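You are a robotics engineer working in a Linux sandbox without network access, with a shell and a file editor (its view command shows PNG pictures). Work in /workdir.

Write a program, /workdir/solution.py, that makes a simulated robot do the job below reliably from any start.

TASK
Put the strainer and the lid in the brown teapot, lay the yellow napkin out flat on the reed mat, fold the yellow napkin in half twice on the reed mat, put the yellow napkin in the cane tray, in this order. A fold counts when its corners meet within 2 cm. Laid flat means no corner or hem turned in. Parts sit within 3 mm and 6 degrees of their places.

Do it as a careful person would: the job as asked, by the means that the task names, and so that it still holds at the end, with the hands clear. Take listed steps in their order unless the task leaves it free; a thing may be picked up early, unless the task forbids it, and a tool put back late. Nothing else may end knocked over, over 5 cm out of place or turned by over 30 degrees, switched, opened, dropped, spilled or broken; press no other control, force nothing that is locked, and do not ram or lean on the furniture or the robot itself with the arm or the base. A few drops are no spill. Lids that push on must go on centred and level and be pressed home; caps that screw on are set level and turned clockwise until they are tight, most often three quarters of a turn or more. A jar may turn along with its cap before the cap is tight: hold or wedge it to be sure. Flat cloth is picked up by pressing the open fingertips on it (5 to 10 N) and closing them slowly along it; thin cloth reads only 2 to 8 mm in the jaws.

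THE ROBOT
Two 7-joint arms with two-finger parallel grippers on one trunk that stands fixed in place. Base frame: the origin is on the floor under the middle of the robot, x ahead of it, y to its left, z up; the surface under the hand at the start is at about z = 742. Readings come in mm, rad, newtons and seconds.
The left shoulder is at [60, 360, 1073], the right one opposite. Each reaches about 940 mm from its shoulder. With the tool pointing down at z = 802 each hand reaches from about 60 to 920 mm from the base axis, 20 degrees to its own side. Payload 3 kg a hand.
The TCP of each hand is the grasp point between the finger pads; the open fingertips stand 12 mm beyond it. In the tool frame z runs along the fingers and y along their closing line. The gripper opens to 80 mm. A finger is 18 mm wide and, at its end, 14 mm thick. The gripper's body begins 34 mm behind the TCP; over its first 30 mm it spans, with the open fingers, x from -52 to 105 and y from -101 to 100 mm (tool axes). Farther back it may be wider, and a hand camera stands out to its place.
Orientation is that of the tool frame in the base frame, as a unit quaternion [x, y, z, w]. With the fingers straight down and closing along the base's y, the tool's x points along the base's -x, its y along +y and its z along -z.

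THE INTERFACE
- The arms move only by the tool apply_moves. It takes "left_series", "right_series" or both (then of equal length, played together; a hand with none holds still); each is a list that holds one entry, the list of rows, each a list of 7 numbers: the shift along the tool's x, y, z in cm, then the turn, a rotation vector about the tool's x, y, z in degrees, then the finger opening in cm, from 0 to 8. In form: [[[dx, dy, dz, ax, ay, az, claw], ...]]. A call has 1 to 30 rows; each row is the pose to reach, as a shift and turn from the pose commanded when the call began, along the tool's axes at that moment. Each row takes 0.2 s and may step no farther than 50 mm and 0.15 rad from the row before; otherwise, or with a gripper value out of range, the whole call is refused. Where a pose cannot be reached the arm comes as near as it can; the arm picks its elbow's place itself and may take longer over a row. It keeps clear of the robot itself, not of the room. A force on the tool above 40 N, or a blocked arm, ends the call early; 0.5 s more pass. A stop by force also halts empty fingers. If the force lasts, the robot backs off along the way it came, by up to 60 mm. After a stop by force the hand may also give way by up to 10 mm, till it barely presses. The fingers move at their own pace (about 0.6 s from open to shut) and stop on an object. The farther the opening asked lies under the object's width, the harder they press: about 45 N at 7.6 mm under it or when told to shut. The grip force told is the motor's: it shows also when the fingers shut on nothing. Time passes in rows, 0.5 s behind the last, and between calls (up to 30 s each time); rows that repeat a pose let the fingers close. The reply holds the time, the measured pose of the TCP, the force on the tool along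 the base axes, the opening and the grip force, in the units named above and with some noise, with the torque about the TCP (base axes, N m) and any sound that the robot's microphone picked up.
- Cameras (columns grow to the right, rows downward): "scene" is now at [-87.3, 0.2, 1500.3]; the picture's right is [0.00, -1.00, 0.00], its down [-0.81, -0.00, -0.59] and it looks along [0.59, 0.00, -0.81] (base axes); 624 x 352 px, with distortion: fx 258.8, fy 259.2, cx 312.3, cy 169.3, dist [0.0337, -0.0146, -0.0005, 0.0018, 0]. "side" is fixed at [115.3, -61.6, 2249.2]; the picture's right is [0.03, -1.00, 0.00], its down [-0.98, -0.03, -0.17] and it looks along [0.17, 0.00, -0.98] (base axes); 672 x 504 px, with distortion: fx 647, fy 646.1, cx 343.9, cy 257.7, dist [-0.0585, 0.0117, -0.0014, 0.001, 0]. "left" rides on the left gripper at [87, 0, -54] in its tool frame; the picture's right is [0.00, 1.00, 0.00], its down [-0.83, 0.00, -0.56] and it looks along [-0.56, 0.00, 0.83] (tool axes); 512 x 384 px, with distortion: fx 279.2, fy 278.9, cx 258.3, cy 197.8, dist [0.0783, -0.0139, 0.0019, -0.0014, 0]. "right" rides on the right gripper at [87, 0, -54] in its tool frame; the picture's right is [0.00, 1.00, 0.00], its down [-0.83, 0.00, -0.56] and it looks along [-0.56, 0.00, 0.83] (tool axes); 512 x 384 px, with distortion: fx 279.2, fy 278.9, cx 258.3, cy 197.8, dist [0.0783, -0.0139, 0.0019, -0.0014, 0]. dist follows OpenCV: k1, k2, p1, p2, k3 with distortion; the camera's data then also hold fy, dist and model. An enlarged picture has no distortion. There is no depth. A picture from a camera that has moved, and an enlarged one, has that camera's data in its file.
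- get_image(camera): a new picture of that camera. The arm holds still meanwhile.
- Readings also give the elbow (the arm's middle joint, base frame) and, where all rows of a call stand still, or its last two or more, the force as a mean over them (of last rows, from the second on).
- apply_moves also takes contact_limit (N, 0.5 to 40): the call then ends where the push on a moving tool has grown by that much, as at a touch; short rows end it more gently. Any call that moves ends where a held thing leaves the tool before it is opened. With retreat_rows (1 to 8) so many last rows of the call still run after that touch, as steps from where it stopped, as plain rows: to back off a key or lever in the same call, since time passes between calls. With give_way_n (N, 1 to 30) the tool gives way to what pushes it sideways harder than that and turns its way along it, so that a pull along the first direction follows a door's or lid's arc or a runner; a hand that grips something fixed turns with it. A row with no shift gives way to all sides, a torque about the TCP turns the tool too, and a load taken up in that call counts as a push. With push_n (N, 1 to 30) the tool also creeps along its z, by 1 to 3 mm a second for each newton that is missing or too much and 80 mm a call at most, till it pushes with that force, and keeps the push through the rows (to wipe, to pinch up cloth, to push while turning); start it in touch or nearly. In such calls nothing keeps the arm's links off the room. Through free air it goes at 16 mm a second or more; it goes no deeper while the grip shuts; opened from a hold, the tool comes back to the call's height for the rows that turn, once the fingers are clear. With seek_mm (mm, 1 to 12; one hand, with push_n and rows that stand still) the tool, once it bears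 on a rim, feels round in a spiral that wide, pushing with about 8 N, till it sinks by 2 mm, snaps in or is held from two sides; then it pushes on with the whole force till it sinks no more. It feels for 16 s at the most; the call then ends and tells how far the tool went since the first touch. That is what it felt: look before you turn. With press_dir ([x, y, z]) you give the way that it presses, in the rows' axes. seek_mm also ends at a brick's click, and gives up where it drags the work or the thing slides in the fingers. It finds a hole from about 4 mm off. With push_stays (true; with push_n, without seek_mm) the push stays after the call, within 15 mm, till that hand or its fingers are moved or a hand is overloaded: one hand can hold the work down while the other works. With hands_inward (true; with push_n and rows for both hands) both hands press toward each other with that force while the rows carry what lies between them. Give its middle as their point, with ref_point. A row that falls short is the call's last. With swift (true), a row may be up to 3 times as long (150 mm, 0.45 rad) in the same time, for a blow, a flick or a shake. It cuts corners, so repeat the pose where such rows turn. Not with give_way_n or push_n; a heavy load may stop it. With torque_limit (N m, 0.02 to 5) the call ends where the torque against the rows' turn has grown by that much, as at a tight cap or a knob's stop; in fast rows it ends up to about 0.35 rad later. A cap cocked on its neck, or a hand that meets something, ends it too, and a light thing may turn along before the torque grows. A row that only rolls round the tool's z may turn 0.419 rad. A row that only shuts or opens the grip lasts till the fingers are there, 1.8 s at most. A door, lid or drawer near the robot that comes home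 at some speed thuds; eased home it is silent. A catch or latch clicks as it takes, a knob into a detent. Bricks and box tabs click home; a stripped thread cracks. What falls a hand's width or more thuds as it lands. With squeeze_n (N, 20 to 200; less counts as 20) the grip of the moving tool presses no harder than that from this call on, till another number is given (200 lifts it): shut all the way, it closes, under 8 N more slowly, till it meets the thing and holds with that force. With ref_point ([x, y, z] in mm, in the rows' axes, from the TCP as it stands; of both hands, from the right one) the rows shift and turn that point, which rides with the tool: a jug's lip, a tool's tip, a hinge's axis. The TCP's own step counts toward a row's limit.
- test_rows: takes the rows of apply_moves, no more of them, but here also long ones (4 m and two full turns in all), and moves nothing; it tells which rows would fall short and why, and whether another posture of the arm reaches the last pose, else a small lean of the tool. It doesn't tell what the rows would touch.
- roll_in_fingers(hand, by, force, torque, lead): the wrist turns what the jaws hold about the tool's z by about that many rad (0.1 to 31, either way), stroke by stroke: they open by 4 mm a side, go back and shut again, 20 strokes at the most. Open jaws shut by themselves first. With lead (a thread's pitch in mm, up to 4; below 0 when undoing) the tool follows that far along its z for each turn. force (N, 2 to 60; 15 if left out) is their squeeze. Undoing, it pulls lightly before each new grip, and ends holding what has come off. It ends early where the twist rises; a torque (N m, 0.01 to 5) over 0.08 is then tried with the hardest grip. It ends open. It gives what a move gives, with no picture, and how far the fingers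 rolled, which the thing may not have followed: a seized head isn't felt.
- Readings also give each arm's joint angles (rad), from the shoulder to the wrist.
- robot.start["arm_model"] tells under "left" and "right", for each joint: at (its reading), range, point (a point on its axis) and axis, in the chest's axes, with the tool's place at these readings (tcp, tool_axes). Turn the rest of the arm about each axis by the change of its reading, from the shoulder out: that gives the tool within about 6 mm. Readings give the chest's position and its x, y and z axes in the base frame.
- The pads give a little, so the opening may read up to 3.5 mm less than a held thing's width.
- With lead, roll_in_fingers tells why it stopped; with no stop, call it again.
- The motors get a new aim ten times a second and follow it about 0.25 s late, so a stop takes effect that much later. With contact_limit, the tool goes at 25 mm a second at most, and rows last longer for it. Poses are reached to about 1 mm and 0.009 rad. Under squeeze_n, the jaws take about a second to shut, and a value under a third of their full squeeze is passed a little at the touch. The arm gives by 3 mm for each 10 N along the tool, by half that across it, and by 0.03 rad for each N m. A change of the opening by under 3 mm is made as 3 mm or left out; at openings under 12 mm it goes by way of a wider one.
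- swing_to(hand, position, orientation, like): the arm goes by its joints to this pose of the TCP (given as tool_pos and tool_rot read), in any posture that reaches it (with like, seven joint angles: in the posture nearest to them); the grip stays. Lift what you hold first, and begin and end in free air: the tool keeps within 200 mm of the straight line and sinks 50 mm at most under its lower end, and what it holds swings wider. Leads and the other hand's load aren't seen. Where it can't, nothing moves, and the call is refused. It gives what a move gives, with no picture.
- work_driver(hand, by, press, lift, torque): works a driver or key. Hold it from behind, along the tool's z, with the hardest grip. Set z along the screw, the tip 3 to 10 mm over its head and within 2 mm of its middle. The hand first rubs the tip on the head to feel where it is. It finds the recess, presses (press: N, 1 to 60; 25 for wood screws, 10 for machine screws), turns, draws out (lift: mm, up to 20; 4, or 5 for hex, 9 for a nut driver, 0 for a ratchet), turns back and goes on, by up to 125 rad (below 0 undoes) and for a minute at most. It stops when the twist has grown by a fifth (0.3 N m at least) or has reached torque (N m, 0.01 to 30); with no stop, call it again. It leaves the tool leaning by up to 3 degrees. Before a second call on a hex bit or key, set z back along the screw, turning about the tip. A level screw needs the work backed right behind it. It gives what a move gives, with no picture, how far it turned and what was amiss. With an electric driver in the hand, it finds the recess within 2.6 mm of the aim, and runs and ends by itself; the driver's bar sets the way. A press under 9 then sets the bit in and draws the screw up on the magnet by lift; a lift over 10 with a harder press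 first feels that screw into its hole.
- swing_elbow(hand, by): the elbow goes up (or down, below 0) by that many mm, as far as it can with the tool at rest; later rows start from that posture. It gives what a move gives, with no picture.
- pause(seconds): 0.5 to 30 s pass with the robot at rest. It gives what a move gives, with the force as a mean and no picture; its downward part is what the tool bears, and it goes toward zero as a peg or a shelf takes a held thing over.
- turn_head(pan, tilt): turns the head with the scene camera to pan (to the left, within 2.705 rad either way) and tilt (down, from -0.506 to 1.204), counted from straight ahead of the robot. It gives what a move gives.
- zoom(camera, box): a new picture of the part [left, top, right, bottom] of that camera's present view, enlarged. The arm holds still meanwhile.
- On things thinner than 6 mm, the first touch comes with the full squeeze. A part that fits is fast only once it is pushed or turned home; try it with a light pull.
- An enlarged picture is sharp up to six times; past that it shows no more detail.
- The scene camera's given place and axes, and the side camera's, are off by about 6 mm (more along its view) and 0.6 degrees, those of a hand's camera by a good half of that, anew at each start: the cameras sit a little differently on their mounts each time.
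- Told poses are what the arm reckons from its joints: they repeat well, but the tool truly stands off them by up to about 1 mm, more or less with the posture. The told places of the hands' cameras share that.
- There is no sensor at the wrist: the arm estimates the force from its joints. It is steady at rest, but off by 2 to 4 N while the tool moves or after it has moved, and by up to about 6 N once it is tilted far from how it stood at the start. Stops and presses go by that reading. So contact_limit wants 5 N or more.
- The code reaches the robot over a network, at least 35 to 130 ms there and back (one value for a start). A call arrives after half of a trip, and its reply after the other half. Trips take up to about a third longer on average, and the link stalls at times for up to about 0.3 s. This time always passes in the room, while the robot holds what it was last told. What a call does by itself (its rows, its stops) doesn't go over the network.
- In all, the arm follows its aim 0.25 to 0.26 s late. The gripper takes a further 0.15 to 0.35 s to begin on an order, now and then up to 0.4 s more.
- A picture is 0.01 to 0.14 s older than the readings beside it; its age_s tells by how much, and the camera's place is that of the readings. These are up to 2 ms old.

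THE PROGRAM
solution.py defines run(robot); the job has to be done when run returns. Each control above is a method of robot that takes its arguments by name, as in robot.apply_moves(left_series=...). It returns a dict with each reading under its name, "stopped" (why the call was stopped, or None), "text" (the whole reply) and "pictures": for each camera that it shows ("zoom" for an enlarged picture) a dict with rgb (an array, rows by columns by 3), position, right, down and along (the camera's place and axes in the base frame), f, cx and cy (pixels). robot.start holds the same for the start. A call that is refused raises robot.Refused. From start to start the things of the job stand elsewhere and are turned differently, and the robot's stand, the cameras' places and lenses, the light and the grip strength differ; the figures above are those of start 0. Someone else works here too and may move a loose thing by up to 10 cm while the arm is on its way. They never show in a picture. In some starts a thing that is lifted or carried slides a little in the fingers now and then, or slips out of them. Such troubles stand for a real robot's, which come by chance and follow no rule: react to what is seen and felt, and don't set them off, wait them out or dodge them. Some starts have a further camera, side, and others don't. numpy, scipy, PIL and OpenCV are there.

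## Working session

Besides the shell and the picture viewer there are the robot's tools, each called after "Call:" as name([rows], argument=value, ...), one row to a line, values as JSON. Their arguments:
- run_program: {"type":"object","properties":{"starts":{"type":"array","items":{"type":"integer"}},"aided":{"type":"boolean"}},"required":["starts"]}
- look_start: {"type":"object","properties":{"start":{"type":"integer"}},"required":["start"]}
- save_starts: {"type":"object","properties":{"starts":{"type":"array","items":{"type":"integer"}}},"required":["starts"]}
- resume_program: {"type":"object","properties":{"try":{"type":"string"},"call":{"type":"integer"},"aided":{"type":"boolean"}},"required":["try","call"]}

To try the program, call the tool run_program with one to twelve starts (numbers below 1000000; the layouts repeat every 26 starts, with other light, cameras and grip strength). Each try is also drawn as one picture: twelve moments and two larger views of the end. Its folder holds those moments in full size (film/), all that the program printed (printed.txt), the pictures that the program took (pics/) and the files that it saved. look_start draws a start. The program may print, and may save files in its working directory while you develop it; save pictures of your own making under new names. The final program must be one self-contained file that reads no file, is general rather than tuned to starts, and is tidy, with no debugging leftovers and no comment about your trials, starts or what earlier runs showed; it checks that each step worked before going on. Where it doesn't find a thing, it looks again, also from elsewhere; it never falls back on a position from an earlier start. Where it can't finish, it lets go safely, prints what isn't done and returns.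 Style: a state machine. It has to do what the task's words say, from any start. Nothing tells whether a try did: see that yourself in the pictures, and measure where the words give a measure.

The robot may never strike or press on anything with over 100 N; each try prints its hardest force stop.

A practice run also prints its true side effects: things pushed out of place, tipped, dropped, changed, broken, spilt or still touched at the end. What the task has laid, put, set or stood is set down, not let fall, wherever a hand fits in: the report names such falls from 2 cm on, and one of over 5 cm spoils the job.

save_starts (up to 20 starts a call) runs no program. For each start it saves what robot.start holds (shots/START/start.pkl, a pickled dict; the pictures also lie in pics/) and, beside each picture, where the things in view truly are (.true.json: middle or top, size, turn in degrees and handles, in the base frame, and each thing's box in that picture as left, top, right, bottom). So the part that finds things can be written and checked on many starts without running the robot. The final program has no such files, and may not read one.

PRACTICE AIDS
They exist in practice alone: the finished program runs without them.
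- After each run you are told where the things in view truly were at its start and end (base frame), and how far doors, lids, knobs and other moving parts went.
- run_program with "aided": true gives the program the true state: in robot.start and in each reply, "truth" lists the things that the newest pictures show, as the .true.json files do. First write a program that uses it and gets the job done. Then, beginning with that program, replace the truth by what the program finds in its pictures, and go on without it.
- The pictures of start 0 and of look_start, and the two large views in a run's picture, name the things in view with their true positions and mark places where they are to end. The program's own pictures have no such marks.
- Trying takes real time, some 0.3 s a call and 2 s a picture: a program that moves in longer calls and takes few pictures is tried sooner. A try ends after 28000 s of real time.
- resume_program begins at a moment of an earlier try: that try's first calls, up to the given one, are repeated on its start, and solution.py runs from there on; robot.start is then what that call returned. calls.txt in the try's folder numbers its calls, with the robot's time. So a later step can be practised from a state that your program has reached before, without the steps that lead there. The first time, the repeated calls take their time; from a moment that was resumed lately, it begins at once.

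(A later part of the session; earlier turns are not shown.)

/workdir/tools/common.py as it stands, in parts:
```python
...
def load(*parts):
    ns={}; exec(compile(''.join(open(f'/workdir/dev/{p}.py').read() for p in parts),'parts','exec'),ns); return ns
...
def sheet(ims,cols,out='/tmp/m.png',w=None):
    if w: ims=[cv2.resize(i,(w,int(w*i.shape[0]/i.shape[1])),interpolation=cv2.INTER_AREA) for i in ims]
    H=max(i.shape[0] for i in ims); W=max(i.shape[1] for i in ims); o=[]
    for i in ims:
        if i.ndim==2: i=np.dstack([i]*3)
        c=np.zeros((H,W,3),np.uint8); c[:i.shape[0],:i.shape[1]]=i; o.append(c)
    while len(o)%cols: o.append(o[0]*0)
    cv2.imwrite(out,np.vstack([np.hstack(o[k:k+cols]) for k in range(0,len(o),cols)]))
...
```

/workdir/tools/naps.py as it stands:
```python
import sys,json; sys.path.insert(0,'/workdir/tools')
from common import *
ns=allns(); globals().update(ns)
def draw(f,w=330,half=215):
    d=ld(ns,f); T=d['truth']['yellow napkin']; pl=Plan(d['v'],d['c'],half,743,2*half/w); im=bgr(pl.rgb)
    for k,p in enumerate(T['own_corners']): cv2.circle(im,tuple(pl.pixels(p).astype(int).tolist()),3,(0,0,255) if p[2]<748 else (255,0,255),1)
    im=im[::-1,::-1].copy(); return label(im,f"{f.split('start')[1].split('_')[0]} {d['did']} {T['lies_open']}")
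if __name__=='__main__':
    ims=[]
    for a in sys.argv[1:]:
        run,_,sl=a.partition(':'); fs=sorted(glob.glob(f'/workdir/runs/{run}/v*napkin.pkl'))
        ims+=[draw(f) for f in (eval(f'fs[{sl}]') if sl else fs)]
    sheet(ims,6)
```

```bash
cd /workdir; for s in 31 45 46; do echo == $s; grep -A6 "STATE stow" runs/020_start$s/log.txt | grep -v STATE | cut -c1-210; done; grep -A8 "STATE fold_again" runs/020_start34/log.txt | cut -c1-330; python3 - <<'E'
import sys; sys.path.insert(0,'/workdir/tools')
from naps import *
ims=[]
for s in (31,45,46):
    for f in sorted(glob.glob(f'/workdir/runs/020_start{s}/v*napkin.pkl')):
        if pickle.load(open(f,'rb'))['did'] in('fold_again','stow'): ims.append(draw(f,380,115))
sheet(ims,5)
E
```

```text
== 31
[256 579s 1931]    lift True [(2.0, 33.3)] open 0.22 near 19 all 34 [[614, 105, 749], [603, 117, 750], [589, 127, 743], [607, 101, 743]]
[260 586s 1954] NAPKIN after stow area 26 box [155.  159.2] flaws  open 0.25 near 19 all 34 [[614, 105, 750], [604, 117, 750], [589, 127, 743], [607, 101, 743]]
[262 590s 1962]    pot None [('rainer', [620.0, -273.0, 808.0], 0), ('ot lid', [620.0, -273.0, 846.0], 0), ('teapot', [620.0, -270.0, 785.0], 0)]
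[262 590s 1962]    tray [ 496.5 -270.7] 0 [497.0, -270.0, 751.0]
[266 601s 2002]    lift True [(2.2, 33.2)] open 0.23 near 19 all 34 [[622, 98, 750], [613, 111, 750], [599, 122, 743], [615, 95, 743]]
[270 607s 2028] NAPKIN after stow area 26 box [157.6 159.1] flaws  open 0.25 near 19 all 34 [[623, 97, 750], [614, 110, 750], [600, 121, 743], [616, 94, 743]]
[272 612s 2037]    pot None [('rainer', [620.0, -273.0, 808.0], 0), ('ot lid', [620.0, -273.0, 846.0], 0), ('teapot', [620.0, -270.0, 785.0], 0)]
[272 612s 2037]    tray [ 496.5 -270.7] 0 [497.0, -270.0, 751.0]
[276 622s 2075]    lift True [(2.2, 33.1)] open 0.23 near 19 all 34 [[633, 92, 750], [624, 105, 751], [611, 117, 743], [626, 89, 743]]
[280 628s 2095] NAPKIN after stow area 26 box [156.9 158.4] flaws  open 0.25 near 19 all 34 [[634, 91, 750], [626, 105, 750], [612, 116, 743], [627, 88, 743]]
[282 632s 2100]    pot None [('rainer', [620.0, -273.0, 808.0], 0), ('ot lid', [620.0, -273.0, 846.0], 0), ('teapot', [620.0, -270.0, 785.0], 0)]
[282 632s 2100]    tray [ 496.5 -270.7] 0 [497.0, -270.0, 751.0]
[286 642s 2133]    lift True [(2.2, 32.7)] open 0.23 near 18 all 33 [[643, 85, 750], [634, 99, 750], [622, 110, 743], [636, 82, 743]]
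[289 649s 2154] END 4 open 0.26 near 19 all 33 [[644, 85, 750], [636, 98, 750], [623, 110, 743], [637, 82, 743]]
== 45
[161 343s 1003]    lift True [(1.6, 33.9)] open 0.24 near 18 all 24 [[641, 41, 743], [626, 34, 744], [625, 40, 743], [639, 21, 743]]
[165 349s 1021] NAPKIN after stow area 26 box [151.3 162.8] flaws  open 0.26 near 17 all 24 [[643, 41, 743], [629, 33, 744], [626, 40, 743], [641, 21, 743]]
[167 353s 1025]    pot None [('rainer', [571.0, -422.0, 808.0], 0), ('ot lid', [570.0, -422.0, 846.0], 0), ('teapot', [571.0, -420.0, 785.0], 0)]
[167 353s 1025]    tray [ 449.3 -419.9] 0 [447.0, -420.0, 751.0]
[173 365s 1053]    lift True [(1.6, 33.9)] open 0.24 near 18 all 23 [[661, 28, 743], [646, 22, 744], [645, 28, 743], [657, 8, 743]]
[177 371s 1068] NAPKIN after stow area 26 box [149.1 164.5] flaws  open 0.26 near 18 all 23 [[662, 28, 743], [647, 22, 744], [646, 28, 743], [658, 8, 743]]
[179 373s 1070] NAPKIN after stow area 26 box [149.5 163.7] flaws  open 0.26 near 18 all 23 [[662, 28, 743], [647, 22, 744], [646, 28, 743], [658, 8, 743]]
== 46
[164 337s 1063]    lift True [(2.2, 39.1)] open 0.23 near 14 all 21 [[542, -17, 743], [537, -16, 743], [528, -17, 743], [543, -31, 743]]
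[168 344s 1080] NAPKIN after stow area 26 box [150.4 153.1] flaws  open 0.26 near 14 all 21 [[542, -17, 743], [537, -16, 743], [528, -17, 743], [543, -31, 743]]
[170 348s 1084]    pot None [('rainer', [569.0, -522.0, 808.0], 0), ('ot lid', [568.0, -523.0, 846.0], 0), ('teapot', [570.0, -520.0, 785.0], 0)]
[170 348s 1084]    tray [ 449.7 -519.9] 0 [447.0, -520.0, 751.0]
[174 358s 1113]    lift True [(2.6, 39.1)] open 0.23 near 12 all 20 [[547, -18, 744], [538, -16, 744], [534, -17, 743], [549, -30, 743]]
[179 372s 1179] NAPKIN after stow area 26 box [150. 154.] flaws  open 0.25 near 48 all 55 [[452, -431, 746], [406, -444, 745], [460, -434, 748], [453, -432, 747]]
[179 372s 1179] DONE open 0.25 near 48 all 55 [[452, -431, 746], [406, -444, 745], [460, -434, 748], [453, -432, 747]]
[133 263s 750] STATE fold_again
[136 282s 818]    moved {'push_n': 14} L[ 599.  -120.4  758.2] F[-2.2 -0.5 13.5] o2.9 R[ 529.  -220.1  757.8] F[ 0.9  1.4 13.8] o6.1
[137 284s 827]    lift True [(2.7, 17.9), (2.7, 39.6)] open 0.41 near 52 all 241 [[429, -173, 743], [611, -282, 743], [600, -281, 743], [432, -121, 743]]
[140 293s 868]    fold False [ 718.  -150.1] [0.6 0.8]
[140 293s 868] STATE check_fold
[142 300s 876]    SWING right True
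[143 300s 877] NAPKIN after fold_again area 30 box [168.8 179.8] flaws  open 0.29 near 36 all 54 [[612, -236, 743], [609, -200, 744], [609, -199, 745], [582, -191, 743]]
[143 300s 877] STATE start_over
[143 300s 877] STATE spread
```

View /tmp/m.png

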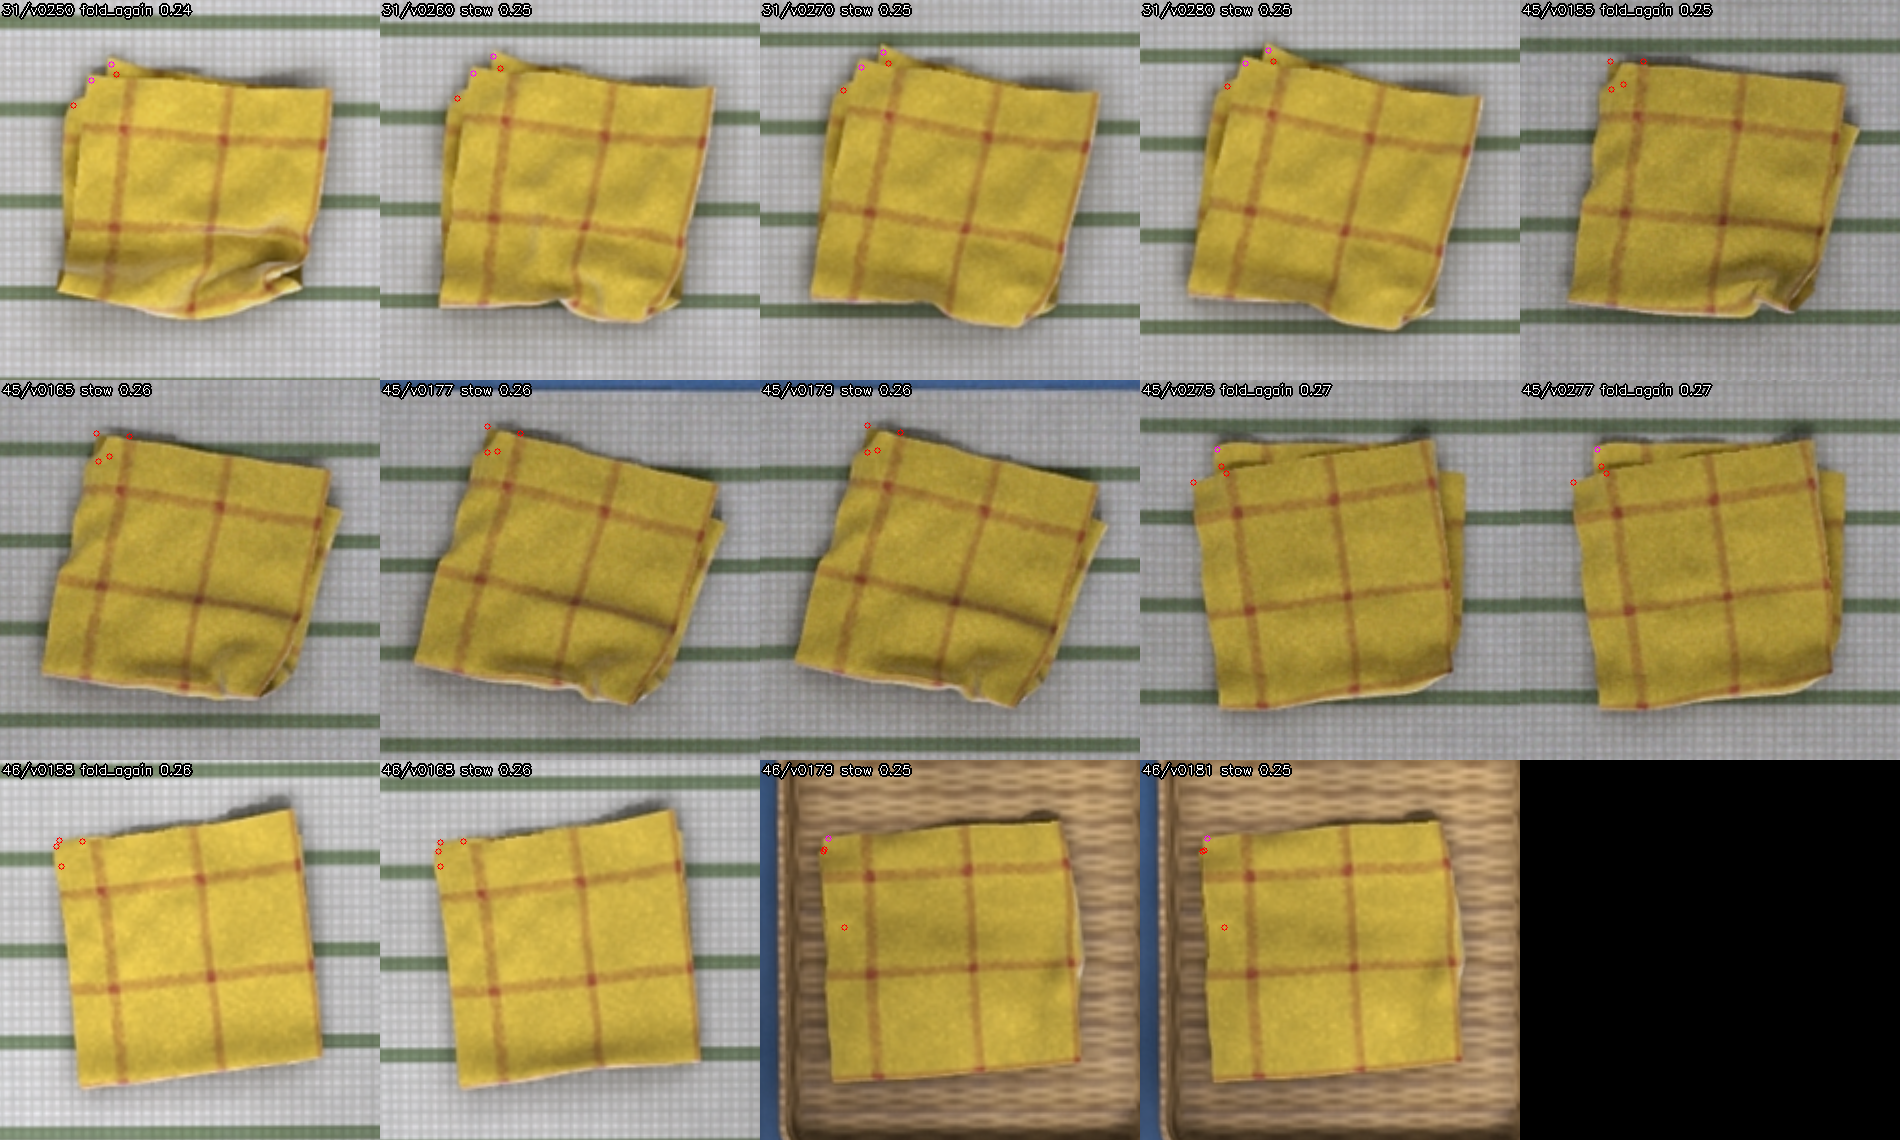

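```bash
cd /workdir/dev; wc -l *.py; cat p_head.py p_core.py
```

```text
    77 base0.py
    14 d_draw.py
   182 d_job.py
    36 d_log.py
    21 d_resume.py
    78 d_trace.py
    24 e1.py
    21 e2.py
    99 e3.py
    23 e4.py
   120 e5.py
   205 e6.py
   334 p_cloth.py
   295 p_core.py
   169 p_eyes.py
   167 p_fold.py
     4 p_head.py
    61 p_job.py
   173 p_outline.py
   115 p_shapes.py
   174 p_teapot.py
    51 t1.py
    21 x1.py
    26 x2.py
    24 x3.py
    24 x4.py
    33 x5.py
     1 x_again.py
    25 x_film.py
     1 x_until.py
  2598 total
"""Puts the strainer and the lid in the teapot, lays the napkin out flat, folds it twice and stows it in the tray.

Lengths are in mm and angles in degrees, in the robot's base frame. Job at the end of the file is the state machine.
"""
import copy
from collections import Counter, namedtuple
from itertools import product

import cv2
import numpy as np
from scipy.ndimage import gaussian_filter1d, maximum_filter1d
from scipy.optimize import least_squares
from scipy.spatial.transform import Rotation

HANDS = ("left", "right")
SIDE = {"left": 1.0, "right": -1.0}
UP = np.array([0.0, 0.0, 1.0])
FINGERS_DOWN = np.diag([-1.0, 1.0, -1.0])
FINGERTIP = 12.0          # mm from the TCP to the end of the fingers
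FINGER_WIDTH = 18.0
WRIST_BACK, WRIST_SIDE = 207.0, 88.0
ARM_SPAN = 702.0          # shoulder to wrist, a little short of the stretched arm
SAFE_HEIGHT = 890.0       # the fingers pass over everything on the table

# A stop on a hand's way. None keeps a value; step is the length of a row in mm.
To = namedtuple("To", "position rotation claw step", defaults=(None, None, None, 45.0))


# ---------------------------------------------------------------- geometry

def unit(v):
    v = np.asarray(v, float)
    return v / max(np.linalg.norm(v), 1e-9)


def dist(a, b):
    return float(np.linalg.norm(np.asarray(a, float) - np.asarray(b, float)))


def heading(v):
    return float(np.degrees(np.arctan2(v[1], v[0])))


def along(degrees):
    return np.array([np.cos(np.radians(degrees)), np.sin(np.radians(degrees))])


def wrap(degrees):
    return (degrees + 180.0) % 360.0 - 180.0


def across(v):
    """The plane vector turned a quarter to the left."""
    return np.array([-v[1], v[0]], float)


def at(xy, z):
    return np.array([xy[0], xy[1], z], float)


def turn(axis, degrees):
    return Rotation.from_rotvec(unit(axis) * np.radians(degrees)).as_matrix()


def tool(yaw, tilt=0.0):
    """Fingers down, the camera behind them as seen along yaw; tilt swings the fingers toward yaw."""
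    return turn(UP, yaw) @ turn([0, -1, 0], tilt) @ FINGERS_DOWN


def fingertip_drop(rotation, claw):
    """How far the lowest edge of the fingertips lies under the TCP."""
    return float(np.abs(rotation[2]) @ [FINGER_WIDTH / 2, claw / 2 + 7, FINGERTIP])


def other(hand):
    return HANDS[hand == "left"]


def yaw_of(rotation):
    q = Rotation.from_matrix(rotation @ FINGERS_DOWN).as_quat()
    return wrap(2 * np.degrees(np.arctan2(q[2], q[3])))


# ---------------------------------------------------------------- arms

class Arms:
    """Moves the two hands through poses given in the base frame."""

    def __init__(self, robot):
        self.robot = robot
        self.reading = dict(robot.start)
        self.aim = {h: self.pose(h) for h in HANDS}
        self.claw = {h: min(self.opening(h), 80.0) if self.grip(h) < 3 else 0.0 for h in HANDS}
        chest = np.array(robot.start["chest position"])
        self.shoulder = {h: chest + robot.start["arm_model"][h]["point"][0] for h in HANDS}

    def pose(self, hand):
        return (np.array(self.reading[hand + "_tool_pos"], float),
                Rotation.from_quat(self.reading[hand + "_tool_rot"]).as_matrix())

    def opening(self, hand):
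        return self.reading[hand + "_opening"]

    def grip(self, hand):
        return self.reading[hand + "_grasp_force"]

    def force(self, hand):
        return np.array(self.reading[hand + "_ft_force"], float)

    def call(self, name, **arguments):
        reply = getattr(self.robot, name)(**arguments)
        self.reading.update(reply)
        return reply

    def bearing(self, hand, point):
        return heading(np.asarray(point)[:2] - self.shoulder[hand][:2])

    def spare(self, hand, position, rotation):
        """How many mm of reach the arm has left at this pose."""
        axis = rotation[:, 2]
        d = position - WRIST_BACK * axis - self.shoulder[hand]
        lengthwise = d @ axis
        return ARM_SPAN - np.hypot(lengthwise, np.linalg.norm(d - lengthwise * axis) - WRIST_SIDE)

    def leaned(self, hand, position, rotation):
        """The rotation, with the fingers swung outward as far as it takes to reach the position."""
        hinge = at(-across(along(self.bearing(hand, position))), 0)
        options = [turn(hinge, a) @ rotation for a in range(0, 61, 3)]
        spare = [self.spare(hand, position, r) for r in options]
        return next((r for r, s in zip(options, spare) if s >= 0), options[int(np.argmax(spare))])

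    def roll(self, hand, position, yaw):
        """How far the wrist is rolled from the middle of its range."""
        return wrap(yaw - self.bearing(hand, position) + 45 * SIDE[hand])

    def rows(self, hand, poses):
        p0, r0 = self.aim[hand]
        return [[float(v) for v in (*(r0.T @ (p - p0) / 10),
                                    *Rotation.from_matrix(r0.T @ r).as_rotvec(degrees=True), claw / 10)]
                for p, r, claw in poses]

    def unwound(self, hand, position, rotation):
        """A pose as six numbers that blend without taking the wrist through its end stop."""
        yaw = yaw_of(rotation)
        lean = Rotation.from_matrix(turn(UP, -yaw) @ rotation @ FINGERS_DOWN).as_rotvec(degrees=True)
        yaw = self.roll(hand, position, yaw) + self.bearing(hand, position) - 45 * SIDE[hand]
        return np.r_[position, yaw, lean[:2]]

    def trace(self, ways):
        """Cuts the ways of the hands into rows of equal number."""
        now = {h: To(*self.aim[h], self.claw[h]) for h in ways}
        poses = {h: [] for h in ways}
        for k in range(max(map(len, ways.values()))):
            ends, count = {}, 1
            for h, way in ways.items():
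                goal = To(*(old if new is None else new for old, new in zip(now[h], way[min(k, len(way) - 1)])))
                ends[h] = self.unwound(h, *now[h][:2]), self.unwound(h, *goal[:2])
                change = ends[h][1] - ends[h][0]
                count = max(count, int(np.ceil(np.linalg.norm(change[:3]) / goal.step)),
                            int(np.ceil((abs(change[3]) + np.linalg.norm(change[4:])) / 8.4)))
                now[h] = goal
            for h in ways:
                for v in np.linspace(*ends[h], count + 1)[1:]:
                    lean = Rotation.from_rotvec([v[4], v[5], 0], degrees=True).as_matrix()
                    poses[h].append((v[:3], turn(UP, v[3]) @ lean @ FINGERS_DOWN, now[h].claw))
        return poses

    def move(self, ways, rest=0, **options):
        """Plays the ways together. True if every hand got to the end of its way."""
        poses = {h: p + p[-1:] * rest for h, p in self.trace(ways).items()}
        for first in range(0, len(next(iter(poses.values()))), 30):
            part = {h: p[first:first + 30] for h, p in poses.items()}
            reply = self.call("apply_moves", **{h + "_series": [self.rows(h, p)] for h, p in part.items()}, **options)
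            arrived = not reply["stopped"]
            for h, p in part.items():
                position, rotation, self.claw[h] = p[-1]
                off = dist(self.pose(h)[0], position) > 8 or \
                    Rotation.from_matrix(rotation.T @ self.pose(h)[1]).magnitude() > 0.06
                if "push_n" in options or reply["stopped"] or off:
                    self.aim[h] = self.pose(h)
                    arrived &= "push_n" in options or not off
                else:
                    self.aim[h] = (position, rotation)
            if not arrived:
                return False
        return True

    def clear(self, ways):
        """True if the hands can go these ways without falling short."""
        series = {}
        for h, poses in self.trace(ways).items():
            picked = np.linspace(len(poses) - 1, 0, min(len(poses), 30)).round().astype(int)[::-1]
            series[h + "_series"] = [self.rows(h, [poses[k] for k in picked])]
        try:
            return not any("fall short" in key for key in self.robot.test_rows(**series))
        except self.robot.Refused:
            return False

    def swing(self, hand, position, rotation, **options):
        try:
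            self.call("swing_to", hand=hand, position=position.tolist(),
                      orientation=Rotation.from_matrix(rotation).as_quat().tolist(), **options)
        except self.robot.Refused:
            return False
        self.aim[hand] = self.pose(hand)
        return True

    def unwind(self, hand):
        """Brings a twisted upper arm back into the plane of the arm, with the tool left where it is."""
        joints = [float(j) for j in self.reading[hand + "_joint angles"]]
        if abs(joints[2]) > 0.55 and self.aim[hand][0][2] > SAFE_HEIGHT + 30:
            joints[0] = -SIDE[hand] * float(np.radians(self.bearing(hand, self.aim[hand][0])))
            joints[2] = joints[4] = 0.0
            self.swing(hand, *self.aim[hand], like=joints)

    def travel(self, goals):
        """Lifts the hands off the work and apart, and takes them to their goals in free air."""
        gap = (self.aim["left"][0] - self.aim["right"][0])[:2]
        apart = at(unit(gap), 0) * max(340 - np.linalg.norm(gap), 0) / 2
        ways = {h: [To(self.raised(h, 790), step=30), To(self.raised(h, SAFE_HEIGHT) + SIDE[h] * apart), goal]
                for h, goal in goals.items()}
        arrived = self.move(ways, rest=1)
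        for hand in sorted(goals, key=lambda h: -SIDE[h] * goals[h].position[1]):
            self.unwind(hand)
            if not (arrived or self.move({hand: [To(self.raised(hand, SAFE_HEIGHT + 50)), goals[hand]]}, rest=1)):
                self.swing(hand, *goals[hand][:2])
        return all(dist(self.aim[h][0], goal.position) < 10 for h, goal in goals.items())

    def settle(self, hand):
        """Takes up what the hand is off its aim."""
        self.move({hand: [To(2 * self.aim[hand][0] - self.pose(hand)[0])]})

    def shifted(self, hand, by):
        return self.aim[hand][0] + np.asarray(by, float)

    def raised(self, hand, z):
        """Straight above the hand, no lower than z."""
        return at(self.aim[hand][0], max(self.aim[hand][0][2], z))


# ---------------------------------------------------------------- cameras

class View:
    """A picture with its camera."""

    def __init__(self, picture, gain=1.0):
        self.rgb = np.ascontiguousarray(picture["rgb"] * gain, np.float32)
        self.position = np.array(picture["position"], float)
        self.axes = np.array([picture[k] for k in ("right", "down", "along")], float)
        self.focal = np.array([picture["f"], picture.get("fy", picture["f"])], float)
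        self.centre = np.array([picture["cx"], picture["cy"]], float)
        self.distortion = np.array(picture.get("dist", np.zeros(5)), float)
        self.size = np.array(self.rgb.shape[1::-1], float)

    def remounted(self, error):
        """The same view from a camera that is shifted (mm) and turned (degrees) along its own axes."""
        view = copy.copy(self)
        view.position = self.position + error[:3] @ self.axes
        view.axes = Rotation.from_rotvec(error[3:], degrees=True).as_matrix() @ self.axes
        return view

    def pixels(self, points):
        local = (np.asarray(points, float) - self.position) @ self.axes.T
        depth = np.maximum(local[..., 2], 1e-3)
        x, y = np.clip(local[..., 0] / depth, -2, 2), np.clip(local[..., 1] / depth, -2, 2)
        k1, k2, p1, p2, k3 = self.distortion
        r = np.minimum(x * x + y * y, 3.0)
        gain = 1 + r * (k1 + r * (k2 + r * k3))
        return np.stack([x * gain + 2 * p1 * x * y + p2 * (r + 2 * x * x),
                         y * gain + 2 * p2 * x * y + p1 * (r + 2 * y * y)], -1) * self.focal + self.centre

    def rays(self, pixels):
        flat = (np.asarray(pixels, float).reshape(-1, 2) - self.centre) / self.focal
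        flat = cv2.undistortPoints(flat[:, None], np.eye(3), self.distortion)[:, 0]
        return np.c_[flat, np.ones(len(flat))] @ self.axes

    def on_plane(self, pixels, z):
        rays = self.rays(pixels)
        return self.position[:2] + rays[:, :2] * ((z - self.position[2]) / rays[:, 2])[:, None]


class Plan:
    """A view drawn onto a level plane: rows run along the base's x, columns along its y."""

    def __init__(self, view, middle, half, z, scale=1.0):
        self.origin = np.asarray(middle, float)[:2] - half
        self.scale = scale
        count = np.ceil(2 * np.broadcast_to(half, 2) / scale).astype(int)
        grid = np.stack(np.meshgrid(np.arange(count[0]), np.arange(count[1]), indexing="ij"), -1)
        self.grid = self.origin + grid * scale
        uv = view.pixels(np.dstack([self.grid, np.full(count, z)])).astype(np.float32)
        self.seen = ((uv > 1) & (uv < view.size - 2)).all(-1)
        self.rgb = cv2.remap(view.rgb, uv[..., 0], uv[..., 1], cv2.INTER_LINEAR)

    def points(self, pixels):
        return self.origin + np.asarray(pixels, float)[..., ::-1] * self.scale

    def pixels(self, points):
        return ((np.asarray(points, float)[..., :2] - self.origin) / self.scale)[..., ::-1]
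```

```bash
cd /workdir/dev; cat p_cloth.py
```

```text
# ---------------------------------------------------------------- laying the napkin out

CLOTH = 1.5               # mm that one layer stands over the surface
PINCH = 44.0              # opening from which the fingers gather one layer
# Where and how a hand stands on the cloth; out points to the corner that it gathers, if any.
Grip = namedtuple("Grip", "spot yaw tilt claw out", defaults=(PINCH, np.zeros(2)))
# An end of a stretch of edge to hang the napkin by: a "corner", a "tip" or a point of a "hem".
End = namedtuple("End", "point kind")
# The two hands in a line through the middle, this far apart, with the fingers tilted toward each other.
Pair = namedtuple("Pair", "middle angle span tilt")


class ClothWork:
    """What the hands do with cloth."""

    def see_napkin(self):
        for place in self.table.places(self.napkin_at):
            for _ in range(3):
                hand = self.eyes.go_over(at(place, MAT_Z))
                napkin = self.table.napkin_in(self.eyes.close_up(hand, at(place, MAT_Z), 250), place, 280)
                if not napkin.found:
                    break
                place = self.napkin_at = napkin.middle
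                if napkin.whole:
                    return napkin
        raise Stuck("the napkin was not found")

    def work_place(self):
        """The part of the mat that both hands reach best."""
        return np.clip([560.0, 0.0], self.table.mat - (50, 0), self.table.mat + 50)

    def tilt_to_reach(self, hand, spot, yaw, wanted=0):
        tilts = sorted(range(-40, 21, 2), key=lambda tilt: abs(tilt - wanted))
        return max(tilts, key=lambda tilt: min(self.arms.spare(hand, at(spot, 755), tool(yaw, tilt)), 0))

    def touch(self, grip, above=0.0):
        """The TCP with the fingertips that far above one layer of cloth."""
        return at(grip.spot, self.table.floor(grip.spot) + CLOTH + fingertip_drop(tool(grip.yaw, grip.tilt), 0) + above)

    def approach(self, grips):
        """The ways from free air down to just above the cloth."""
        gap = grips["left"].spot - grips["right"].spot if len(grips) == 2 else np.zeros(2)
        apart = at(unit(gap), 0) * np.clip(340 - np.linalg.norm(gap), 0, 200) / 2
        ways = {}
        for hand, grip in grips.items():
            rotation, high = tool(grip.yaw, grip.tilt), self.touch(grip, 135) + SIDE[hand] * apart
            ways[hand] = [To(high, self.arms.leaned(hand, high, rotation), grip.claw),
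                          To(self.touch(grip, 28), rotation), To(self.touch(grip, 4), step=12)]
        return ways

    def possible(self, ways):
        """True if the ways have room and the arms can go them."""
        return all(self.table.has_room(p, r) for poses in self.arms.trace(ways).values() for p, r, _ in poses) \
            and self.arms.clear(ways)

    def press(self, grips):
        """Presses the fingertips lightly on the cloth and tells at what heights they bear."""
        self.arms.move({h: [To(self.touch(grip, -2), step=3)] for h, grip in grips.items()})
        return {h: self.arms.pose(h)[0][2] for h in grips}

    def lift(self, ways, **options):
        """Slack cloth can feel as if it had left the fingers, so a stopped first lift is taken up again."""
        return self.arms.move(ways, **options) or self.arms.move(ways, **options)

    def pinch(self, grips):
        """Gathers the top layer at the grips and lifts it a little. True if every hand has cloth."""
        arms = self.arms
        if not arms.move(self.approach(grips)):
            return False
        z = self.press(grips)
        arms.move({h: [To(at(g.spot, z[h] - 1.1), claw=0.0), To(at(g.spot - g.out * g.claw / 2, z[h] - 1.1), step=12)]
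                   for h, g in grips.items()})
        arms.move({h: [To()] for h in grips})
        self.lift({h: [To(at(arms.aim[h][0], z[h] + 40), step=14)] for h in grips})
        return all(arms.opening(h) > 0.8 for h in grips)

    def put_down(self, hands):
        """Lowers whatever cloth the hands have and lets it go."""
        arms = self.arms
        hands = [h for h in hands if arms.claw[h] == 0]
        if hands:
            spots = {h: arms.aim[h][0][:2] for h in hands}
            arms.move({h: [To(at(p, self.table.floor(p) + 26 + 14 * self.table.in_tray(p, 30)), step=35)] for h, p in spots.items()})
            arms.move({h: [To(claw=PINCH), To()] for h in hands})
            self.napkin_at = np.mean(list(spots.values()), 0)

    def pair_stop(self, pair, above, claw=0.0, step=35.0):
        """A stop for both hands with the fingertips that far above what the cloth lies on."""
        stops = {}
        for hand in HANDS:
            spot = pair.middle + SIDE[hand] * along(pair.angle) * pair.span / 2
            z = self.table.floor(spot) + above
            rotation = self.arms.leaned(hand, at(spot, z + FINGERTIP), tool(pair.angle + 90 + 90 * SIDE[hand], pair.tilt))
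            stops[hand] = To(at(spot, z + fingertip_drop(rotation, claw)), rotation, claw, step)
        return stops

    def pair_approach(self, pair, claw):
        """The stops from free air down to just above the cloth."""
        return [self.pair_stop(pair._replace(span=340), 125, claw, 45), self.pair_stop(pair, 80, claw, 45),
                self.pair_stop(pair, 32, claw), self.pair_stop(pair, 6, claw, 14)]

    @staticmethod
    def joined(stops):
        return {hand: [stop[hand] for stop in stops] for hand in HANDS}

    def pair_way(self, pair, middle, angle, count):
        """The pair on its way to another middle and angle."""
        return [pair._replace(middle=v[:2], angle=v[2]) for v in np.linspace([*pair.middle, pair.angle], [*middle, angle], count)]

    def slide_ways(self, middle, angle, by, turn_by, step):
        """The ways to slide the napkin under both hands, pressed on it about that middle; None if there are none."""
        for span, tilt in ((215, 0), (175, 8), (135, 14)):
            pair = Pair(middle + along(angle) * (215 - span) / 2 * (turn_by == 0), angle, span, tilt)
            pairs = self.pair_way(pair, pair.middle + by, angle + turn_by, 3 + int(abs(turn_by) / 15))
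            stops = self.pair_approach(pair, 14.0) + [self.pair_stop(pair, CLOTH - 1.3, 14.0, 3)]
            stops += [self.pair_stop(p, CLOTH - 1.3, 14.0, step) for p in pairs[1:]] + [self.pair_stop(pairs[-1], 30, 14.0, 15)]
            if self.possible(self.joined(stops)):
                return self.joined(stops)
        return None

    def slide(self, middle, angle, by, turn_by=0.0, step=14.0):
        ways = self.slide_ways(middle, angle, by, turn_by, step)
        if ways is None or not self.arms.move(ways):
            return False
        self.napkin_at = self.napkin_at + by
        return True


class SpreadStates(ClothWork):
    """The napkin is hung by one point or by a stretch of its edge and drawn out onto the mat."""

    def spread(self):
        self.undo("lay the napkin out flat")
        self.napkin = self.see_napkin()
        return self.smooth if self.napkin.area > 0.84 * NAPKIN ** 2 else self.choose_hanging

    def choose_hanging(self):
        self.count("spreading the napkin", 30)
        napkin = self.napkin
        self.cures[:] = 0
        self.stalls = 0 if napkin.area > self.widest + 2500 else self.stalls + 1
        self.widest = max(self.widest, napkin.area)
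        if self.held and self.stalls < 4 or napkin.area > 0.45 * NAPKIN ** 2 and self.stalls == 0:
            for _, first, second in sorted(self.stretches(napkin), key=lambda found: -found[0])[:7]:
                for grips, ways, ends in self.lay_plans(napkin, first, second):
                    if self.possible({h: way + ways[h] for h, way in self.approach(grips).items()}):
                        self.plan = grips, ways, ends
                        return self.lay
        self.stalls, self.widest = 0, 0.0
        return self.drag

    def drag(self):
        """Hangs the napkin by one corner and draws it out lengthwise, so that further corners show."""
        arms, napkin, table = self.arms, self.napkin, self.table
        corners = [c for c in napkin.corners if c.checked > 0.04 and not self.was_held(c.tip)]
        tips = sorted(napkin.edge[napkin.tips()], key=lambda p: -dist(p, napkin.middle) + self.chance.normal(0, 12))
        spots = [(c.tip, c.inward) for c in sorted(corners, key=lambda c: -c.checked)] + [(p, napkin.inward(p)) for p in tips]
        for tip, inward in spots:
            spot = tip + 28 * inward
            hand = HANDS[int(arms.spare("left", at(spot, 755), tool(0)) < -30)]
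            start = np.array([min(self.work_place()[0], 600), max(table.mat[1] - 150, -230 if hand == "left" else -500)])
            path = [at(start + (0, y), z) for y, z in ((0, 1140), (110, 1070), (260, 900), (370, 790), (430, 761))]
            yaw, last = min(((heading(inward) + 90 + k, k) for k in (0, 180)), key=lambda y: max(
                abs(arms.roll(hand, spot, y[0])), abs(arms.roll(hand, path[0], y[1])), abs(arms.roll(hand, path[-1], y[1]))))
            grip = Grip(spot, yaw, self.tilt_to_reach(hand, spot, yaw))
            if not table.has_room(self.touch(grip), tool(yaw, grip.tilt)):
                continue
            aside = self.eyes.parked(other(hand), max((spot, path[0], path[-1]), key=lambda p: -SIDE[hand] * p[1]))
            arms.travel({hand: self.approach({hand: grip})[hand][0], other(hand): aside})
            way = [To(p, arms.leaned(hand, p, tool(y))) for p, y in zip([at(spot, 980)] + path, [yaw] + 5 * [last])]
            laid = self.pinch({hand: grip}) and arms.move({hand: way[:2]}, rest=2) and arms.move({hand: way[2:]})
            self.put_down([hand])
            if laid:
                self.napkin_at, self.held = start + (0, 240), [start + (0, 440)]
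            return self.spread
        raise Stuck("the napkin lies where no hand can take it")

    def was_held(self, point):
        return any(dist(point, held) < 60 for held in self.held)

    def stretches(self, napkin):
        """Stretches of edge to hang the napkin by, with the cloth to their left, as (merit, end, end)."""
        edge, count, hems = napkin.edge, len(napkin.edge), napkin.hems()
        corners = [c for c in napkin.corners if c.checked > 0.045]
        ends = [End(c.tip, "corner") for c in corners]
        ends += [End(p, "tip") for p in edge[napkin.tips()] if all(dist(p, c.tip) > 30 for c in corners)]
        pairs = [(a, b) for a in ends for b in ends if 185 < dist(a.point, b.point) < 335]
        for corner in corners:
            for leg, order in zip(corner.legs, (1, -1)):
                if len(leg) > 140:
                    pairs.append((End(corner.tip, "corner"), End(leg[np.clip(len(leg) - 30, 130, 235)], "hem"))[::order])
        for a, b in pairs:
            length, off = dist(a.point, b.point), (edge - a.point) @ across(unit(b.point - a.point))
            i, j = (np.linalg.norm(edge - end.point, axis=1).argmin() for end in (a, b))
            between = (i + np.arange((j - i) % count)) % count
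            if off[between].min() < -28 or off.max() < 70 or len(between) > 1.5 * length:
                continue
            held = sum(self.was_held(end.point) for end in (a, b))
            merit = 170 * hems[between].mean() + sum({"corner": 55, "hem": 35, "tip": 0}[end.kind] for end in (a, b))
            merit += -0.45 * abs(length - 285) + off.min().clip(-60) + 0.1 * off.max() + (0, 10, -200)[held]
            yield merit + self.chance.normal(0, 1 + 18 * self.stalls), a, b

    def lay_plans(self, napkin, first, second):
        """The ways to take this stretch with both hands and lay it, the handiest first."""
        direction = unit(second.point - first.point)
        inward, spots = across(direction), []
        for end, toward in ((first, direction), (second, -direction)):
            spots.append((end.point + {"corner": 21 * (toward + inward), "hem": 16 * inward,
                                       "tip": 24 * napkin.inward(end.point)}[end.kind], end.kind, -unit(toward + inward)))
        options = []
        for left, right in (spots, spots[::-1]):
            angle = 90 + wrap(heading(left[0] - right[0]) - 90)
            far = np.sign(inward @ along(angle - 90))
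            for wanted in (0, 14) if dist(left[0], right[0]) > 200 else (14, 20):
                grips = {}
                for hand, (spot, kind, out) in zip(HANDS, (left, right)):
                    yaw = angle - 90 - SIDE[hand] * (90 + 45 * far * (kind != "hem"))
                    grips[hand] = Grip(spot, yaw, self.tilt_to_reach(hand, spot, yaw, wanted), PINCH, out * (kind == "corner"))
                if abs(angle - 90) < 112:
                    options.append((abs(angle - 90) + wanted, grips, far, wanted))
        for _, grips, far, wanted in sorted(options, key=lambda option: option[0]):
            yield (grips, *self.lay_ways(grips, far, wanted))

    def lay_ways(self, grips, far, tilt):
        """From the grips up to the hang and down onto the mat; far tells on which side the cloth trails."""
        left, right = (grips[h].spot - grips[h].out * PINCH / 2 for h in HANDS)
        angle, span, place = 90 + wrap(heading(left - right) - 90), dist(left, right), self.work_place()
        depth = 35.0 if any(g.out.any() for g in grips.values()) else 18.0
        hang, x_end = MAT_Z + NAPKIN - depth, place[0] - far * (NAPKIN / 2 - depth)
        x_start = np.clip(place[0] + 220 * far, 310, 810)
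        turns = np.linspace([*(left + right) / 2, MAT_Z + 160, angle], [x_start, place[1], MAT_Z + 345, 90], 5)
        stops = [(v[:3], v[3], 49.0) for v in turns] + [(np.array([x, place[1], z]), 90, step) for x, z, step in (
            (x_start, hang + 22, 20), (x_start - 90 * far, hang - 40, 38), (x_end + 110 * far, MAT_Z + 90, 38),
            (x_end + 40 * far, MAT_Z + 30, 38))]
        ways, ends = {}, {}
        for hand, grip in grips.items():
            yaw, spot = grip.yaw - angle + 90, np.array([x_end, place[1] + SIDE[hand] * span / 2])
            ends[hand] = end = Grip(spot, yaw, self.tilt_to_reach(hand, spot, yaw, tilt), PINCH, turn(UP, 90 - angle)[:2, :2] @ grip.out)
            points = [(middle + SIDE[hand] * at(along(a), 0) * span / 2, a, step) for middle, a, step in stops]
            ways[hand] = [To(p, self.arms.leaned(hand, p, tool(a - 90 + yaw, tilt)), step=step) for p, a, step in points]
            ways[hand].append(To(self.touch(end, 3), tool(yaw, end.tilt), step=15))
        return ways, ends

    def lay(self):
        arms, (grips, ways, ends) = self.arms, self.plan
        self.held = [grip.spot for grip in grips.values()]
        if not (self.pinch(grips) and arms.move(ways)):
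            self.put_down(HANDS)
            return self.spread
        z = self.press(ends)
        arms.move({h: [To(at(g.spot, z[h] - (0.8 if g.out.any() else -3)), claw=PINCH + 8),
                       To(at(g.spot + g.out * (PINCH / 2 + 4), z[h] - (0.8 if g.out.any() else -3)), step=9)] for h, g in ends.items()})
        self.napkin_at, self.held = self.work_place(), [g.spot + 30 * g.out for g in ends.values()]
        return self.spread

    def smooth(self):
        """Works on the worst corner or hem until the napkin lies flat, well within the mat."""
        self.count("smoothing the napkin", 40)
        napkin = self.napkin
        self.quad, flaws = napkin.square()[0], napkin.flaws()
        self.worst = int(np.argmax([flaw.size for flaw in flaws]))
        self.flaw = flaws[self.worst]
        astray = not self.table.on_mat(self.quad, -4).all() or dist(napkin.middle, self.work_place()) > 70
        if self.flaw.size > self.tries["smoothing the napkin"] / 3:
            cures = (self.iron, self.comb) if self.worst % 2 and self.flaw.size < 6 else (self.comb, self.iron)
            cure = (*cures, *cures, self.lay_again)[self.cures[self.worst]]
            return self.centre if astray and cure == self.iron else cure
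        if astray:
            return self.centre
        self.done("lay the napkin out flat")
        return self.fold_once

    def lay_again(self):
        """Has the napkin hung by the corners that lie well."""
        self.held, self.stalls, self.widest = [self.flaw.point] * 2, 0, 0.0
        return self.choose_hanging

    def crosswise(self):
        """The heading of the line from the napkin's right side to its left."""
        return heading(self.quad[2:].sum(0) - self.quad[:2].sum(0))

    def centre(self):
        """Draws the napkin by its leading end to where it is worked on."""
        middle, angle = self.quad.mean(0), self.crosswise()
        by, forward = self.work_place() - middle, along(angle - 90)
        drawn = self.slide(middle + 85 * forward * (unit(by) @ forward), angle, by) or self.slide(middle, 90.0, by)
        return self.spread if drawn else self.lay_again

    def comb(self):
        """Slides the flawed end past the mat's edge, to be drawn back over it, which opens what is tucked under."""
        flaw, middle, angle = self.flaw, self.quad.mean(0), self.crosswise()
        sign = np.sign(flaw.outward[0])
        edge = self.table.mat[0] + sign * (MAT_HALF + 32 + min(flaw.size, 45))
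        by = np.array([edge - flaw.point[0], self.work_place()[1] - middle[1]])
        if abs(flaw.outward[0]) < 0.4 or not self.slide(middle + 25 * sign * along(angle - 90), angle, by, step=25):
            return self.turn_round
        self.quad = self.quad + by
        self.cures[self.worst] += 1
        self.arms.travel({h: To(self.arms.raised(h, SAFE_HEIGHT)) for h in HANDS})
        return self.centre

    def turn_round(self):
        """Turns the napkin a quarter, so that the flaw comes to the near end."""
        middle, quarter = self.quad.mean(0), int(np.sign(self.flaw.outward[1]))
        by = 90 * quarter + 90 - self.crosswise()
        if self.flaw.outward[0] > -0.4 and any(
                self.slide(middle, angle - by / 2, self.work_place() - middle, by) for angle in (90, 105, 75)):
            self.cures = np.roll(self.cures, 2 * quarter)
        else:
            self.cures[self.worst] += 1
        return self.spread

    def iron(self):
        """One hand holds the napkin down while the other strokes the flaw outward."""
        arms, (point, direction, _) = self.arms, self.flaw
        start = point - direction * min(2 * dist(point, self.napkin.nearest(point)) + 55, 130)
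        end, angle = point + 18 * direction, heading(direction)
        inward = unit(self.napkin.middle - start - 60 * direction)
        for hand, distance in product(HANDS[::1 if direction[1] > 0 else -1], (175, 200) if self.worst % 2 else (185, 230, 270)):
            anchor = start + distance * inward
            grips = {hand: Grip(start, angle + 180, min(self.tilt_to_reach(hand, p, angle + 180) for p in (start, end)), 0.0),
                     other(hand): Grip(anchor, angle, self.tilt_to_reach(other(hand), anchor, angle))}
            ways = self.approach(grips)
            finish = {hand: [To(self.touch(grips[hand]._replace(spot=end)))], other(hand): []}
            if self.possible({h: ways[h] + finish[h] for h in HANDS}):
                if arms.move(ways):
                    z = self.press(grips)[hand] + 0.3
                    arms.move({other(hand): [To(self.touch(grips[other(hand)], -4.5))],
                               hand: [To(at(start, z + 1)), To(at(start, z)), To(at(end, z), step=14), To(at(end, z + 25), claw=14.0)]})
                break
        self.cures[self.worst] += 1
        return self.spread
```

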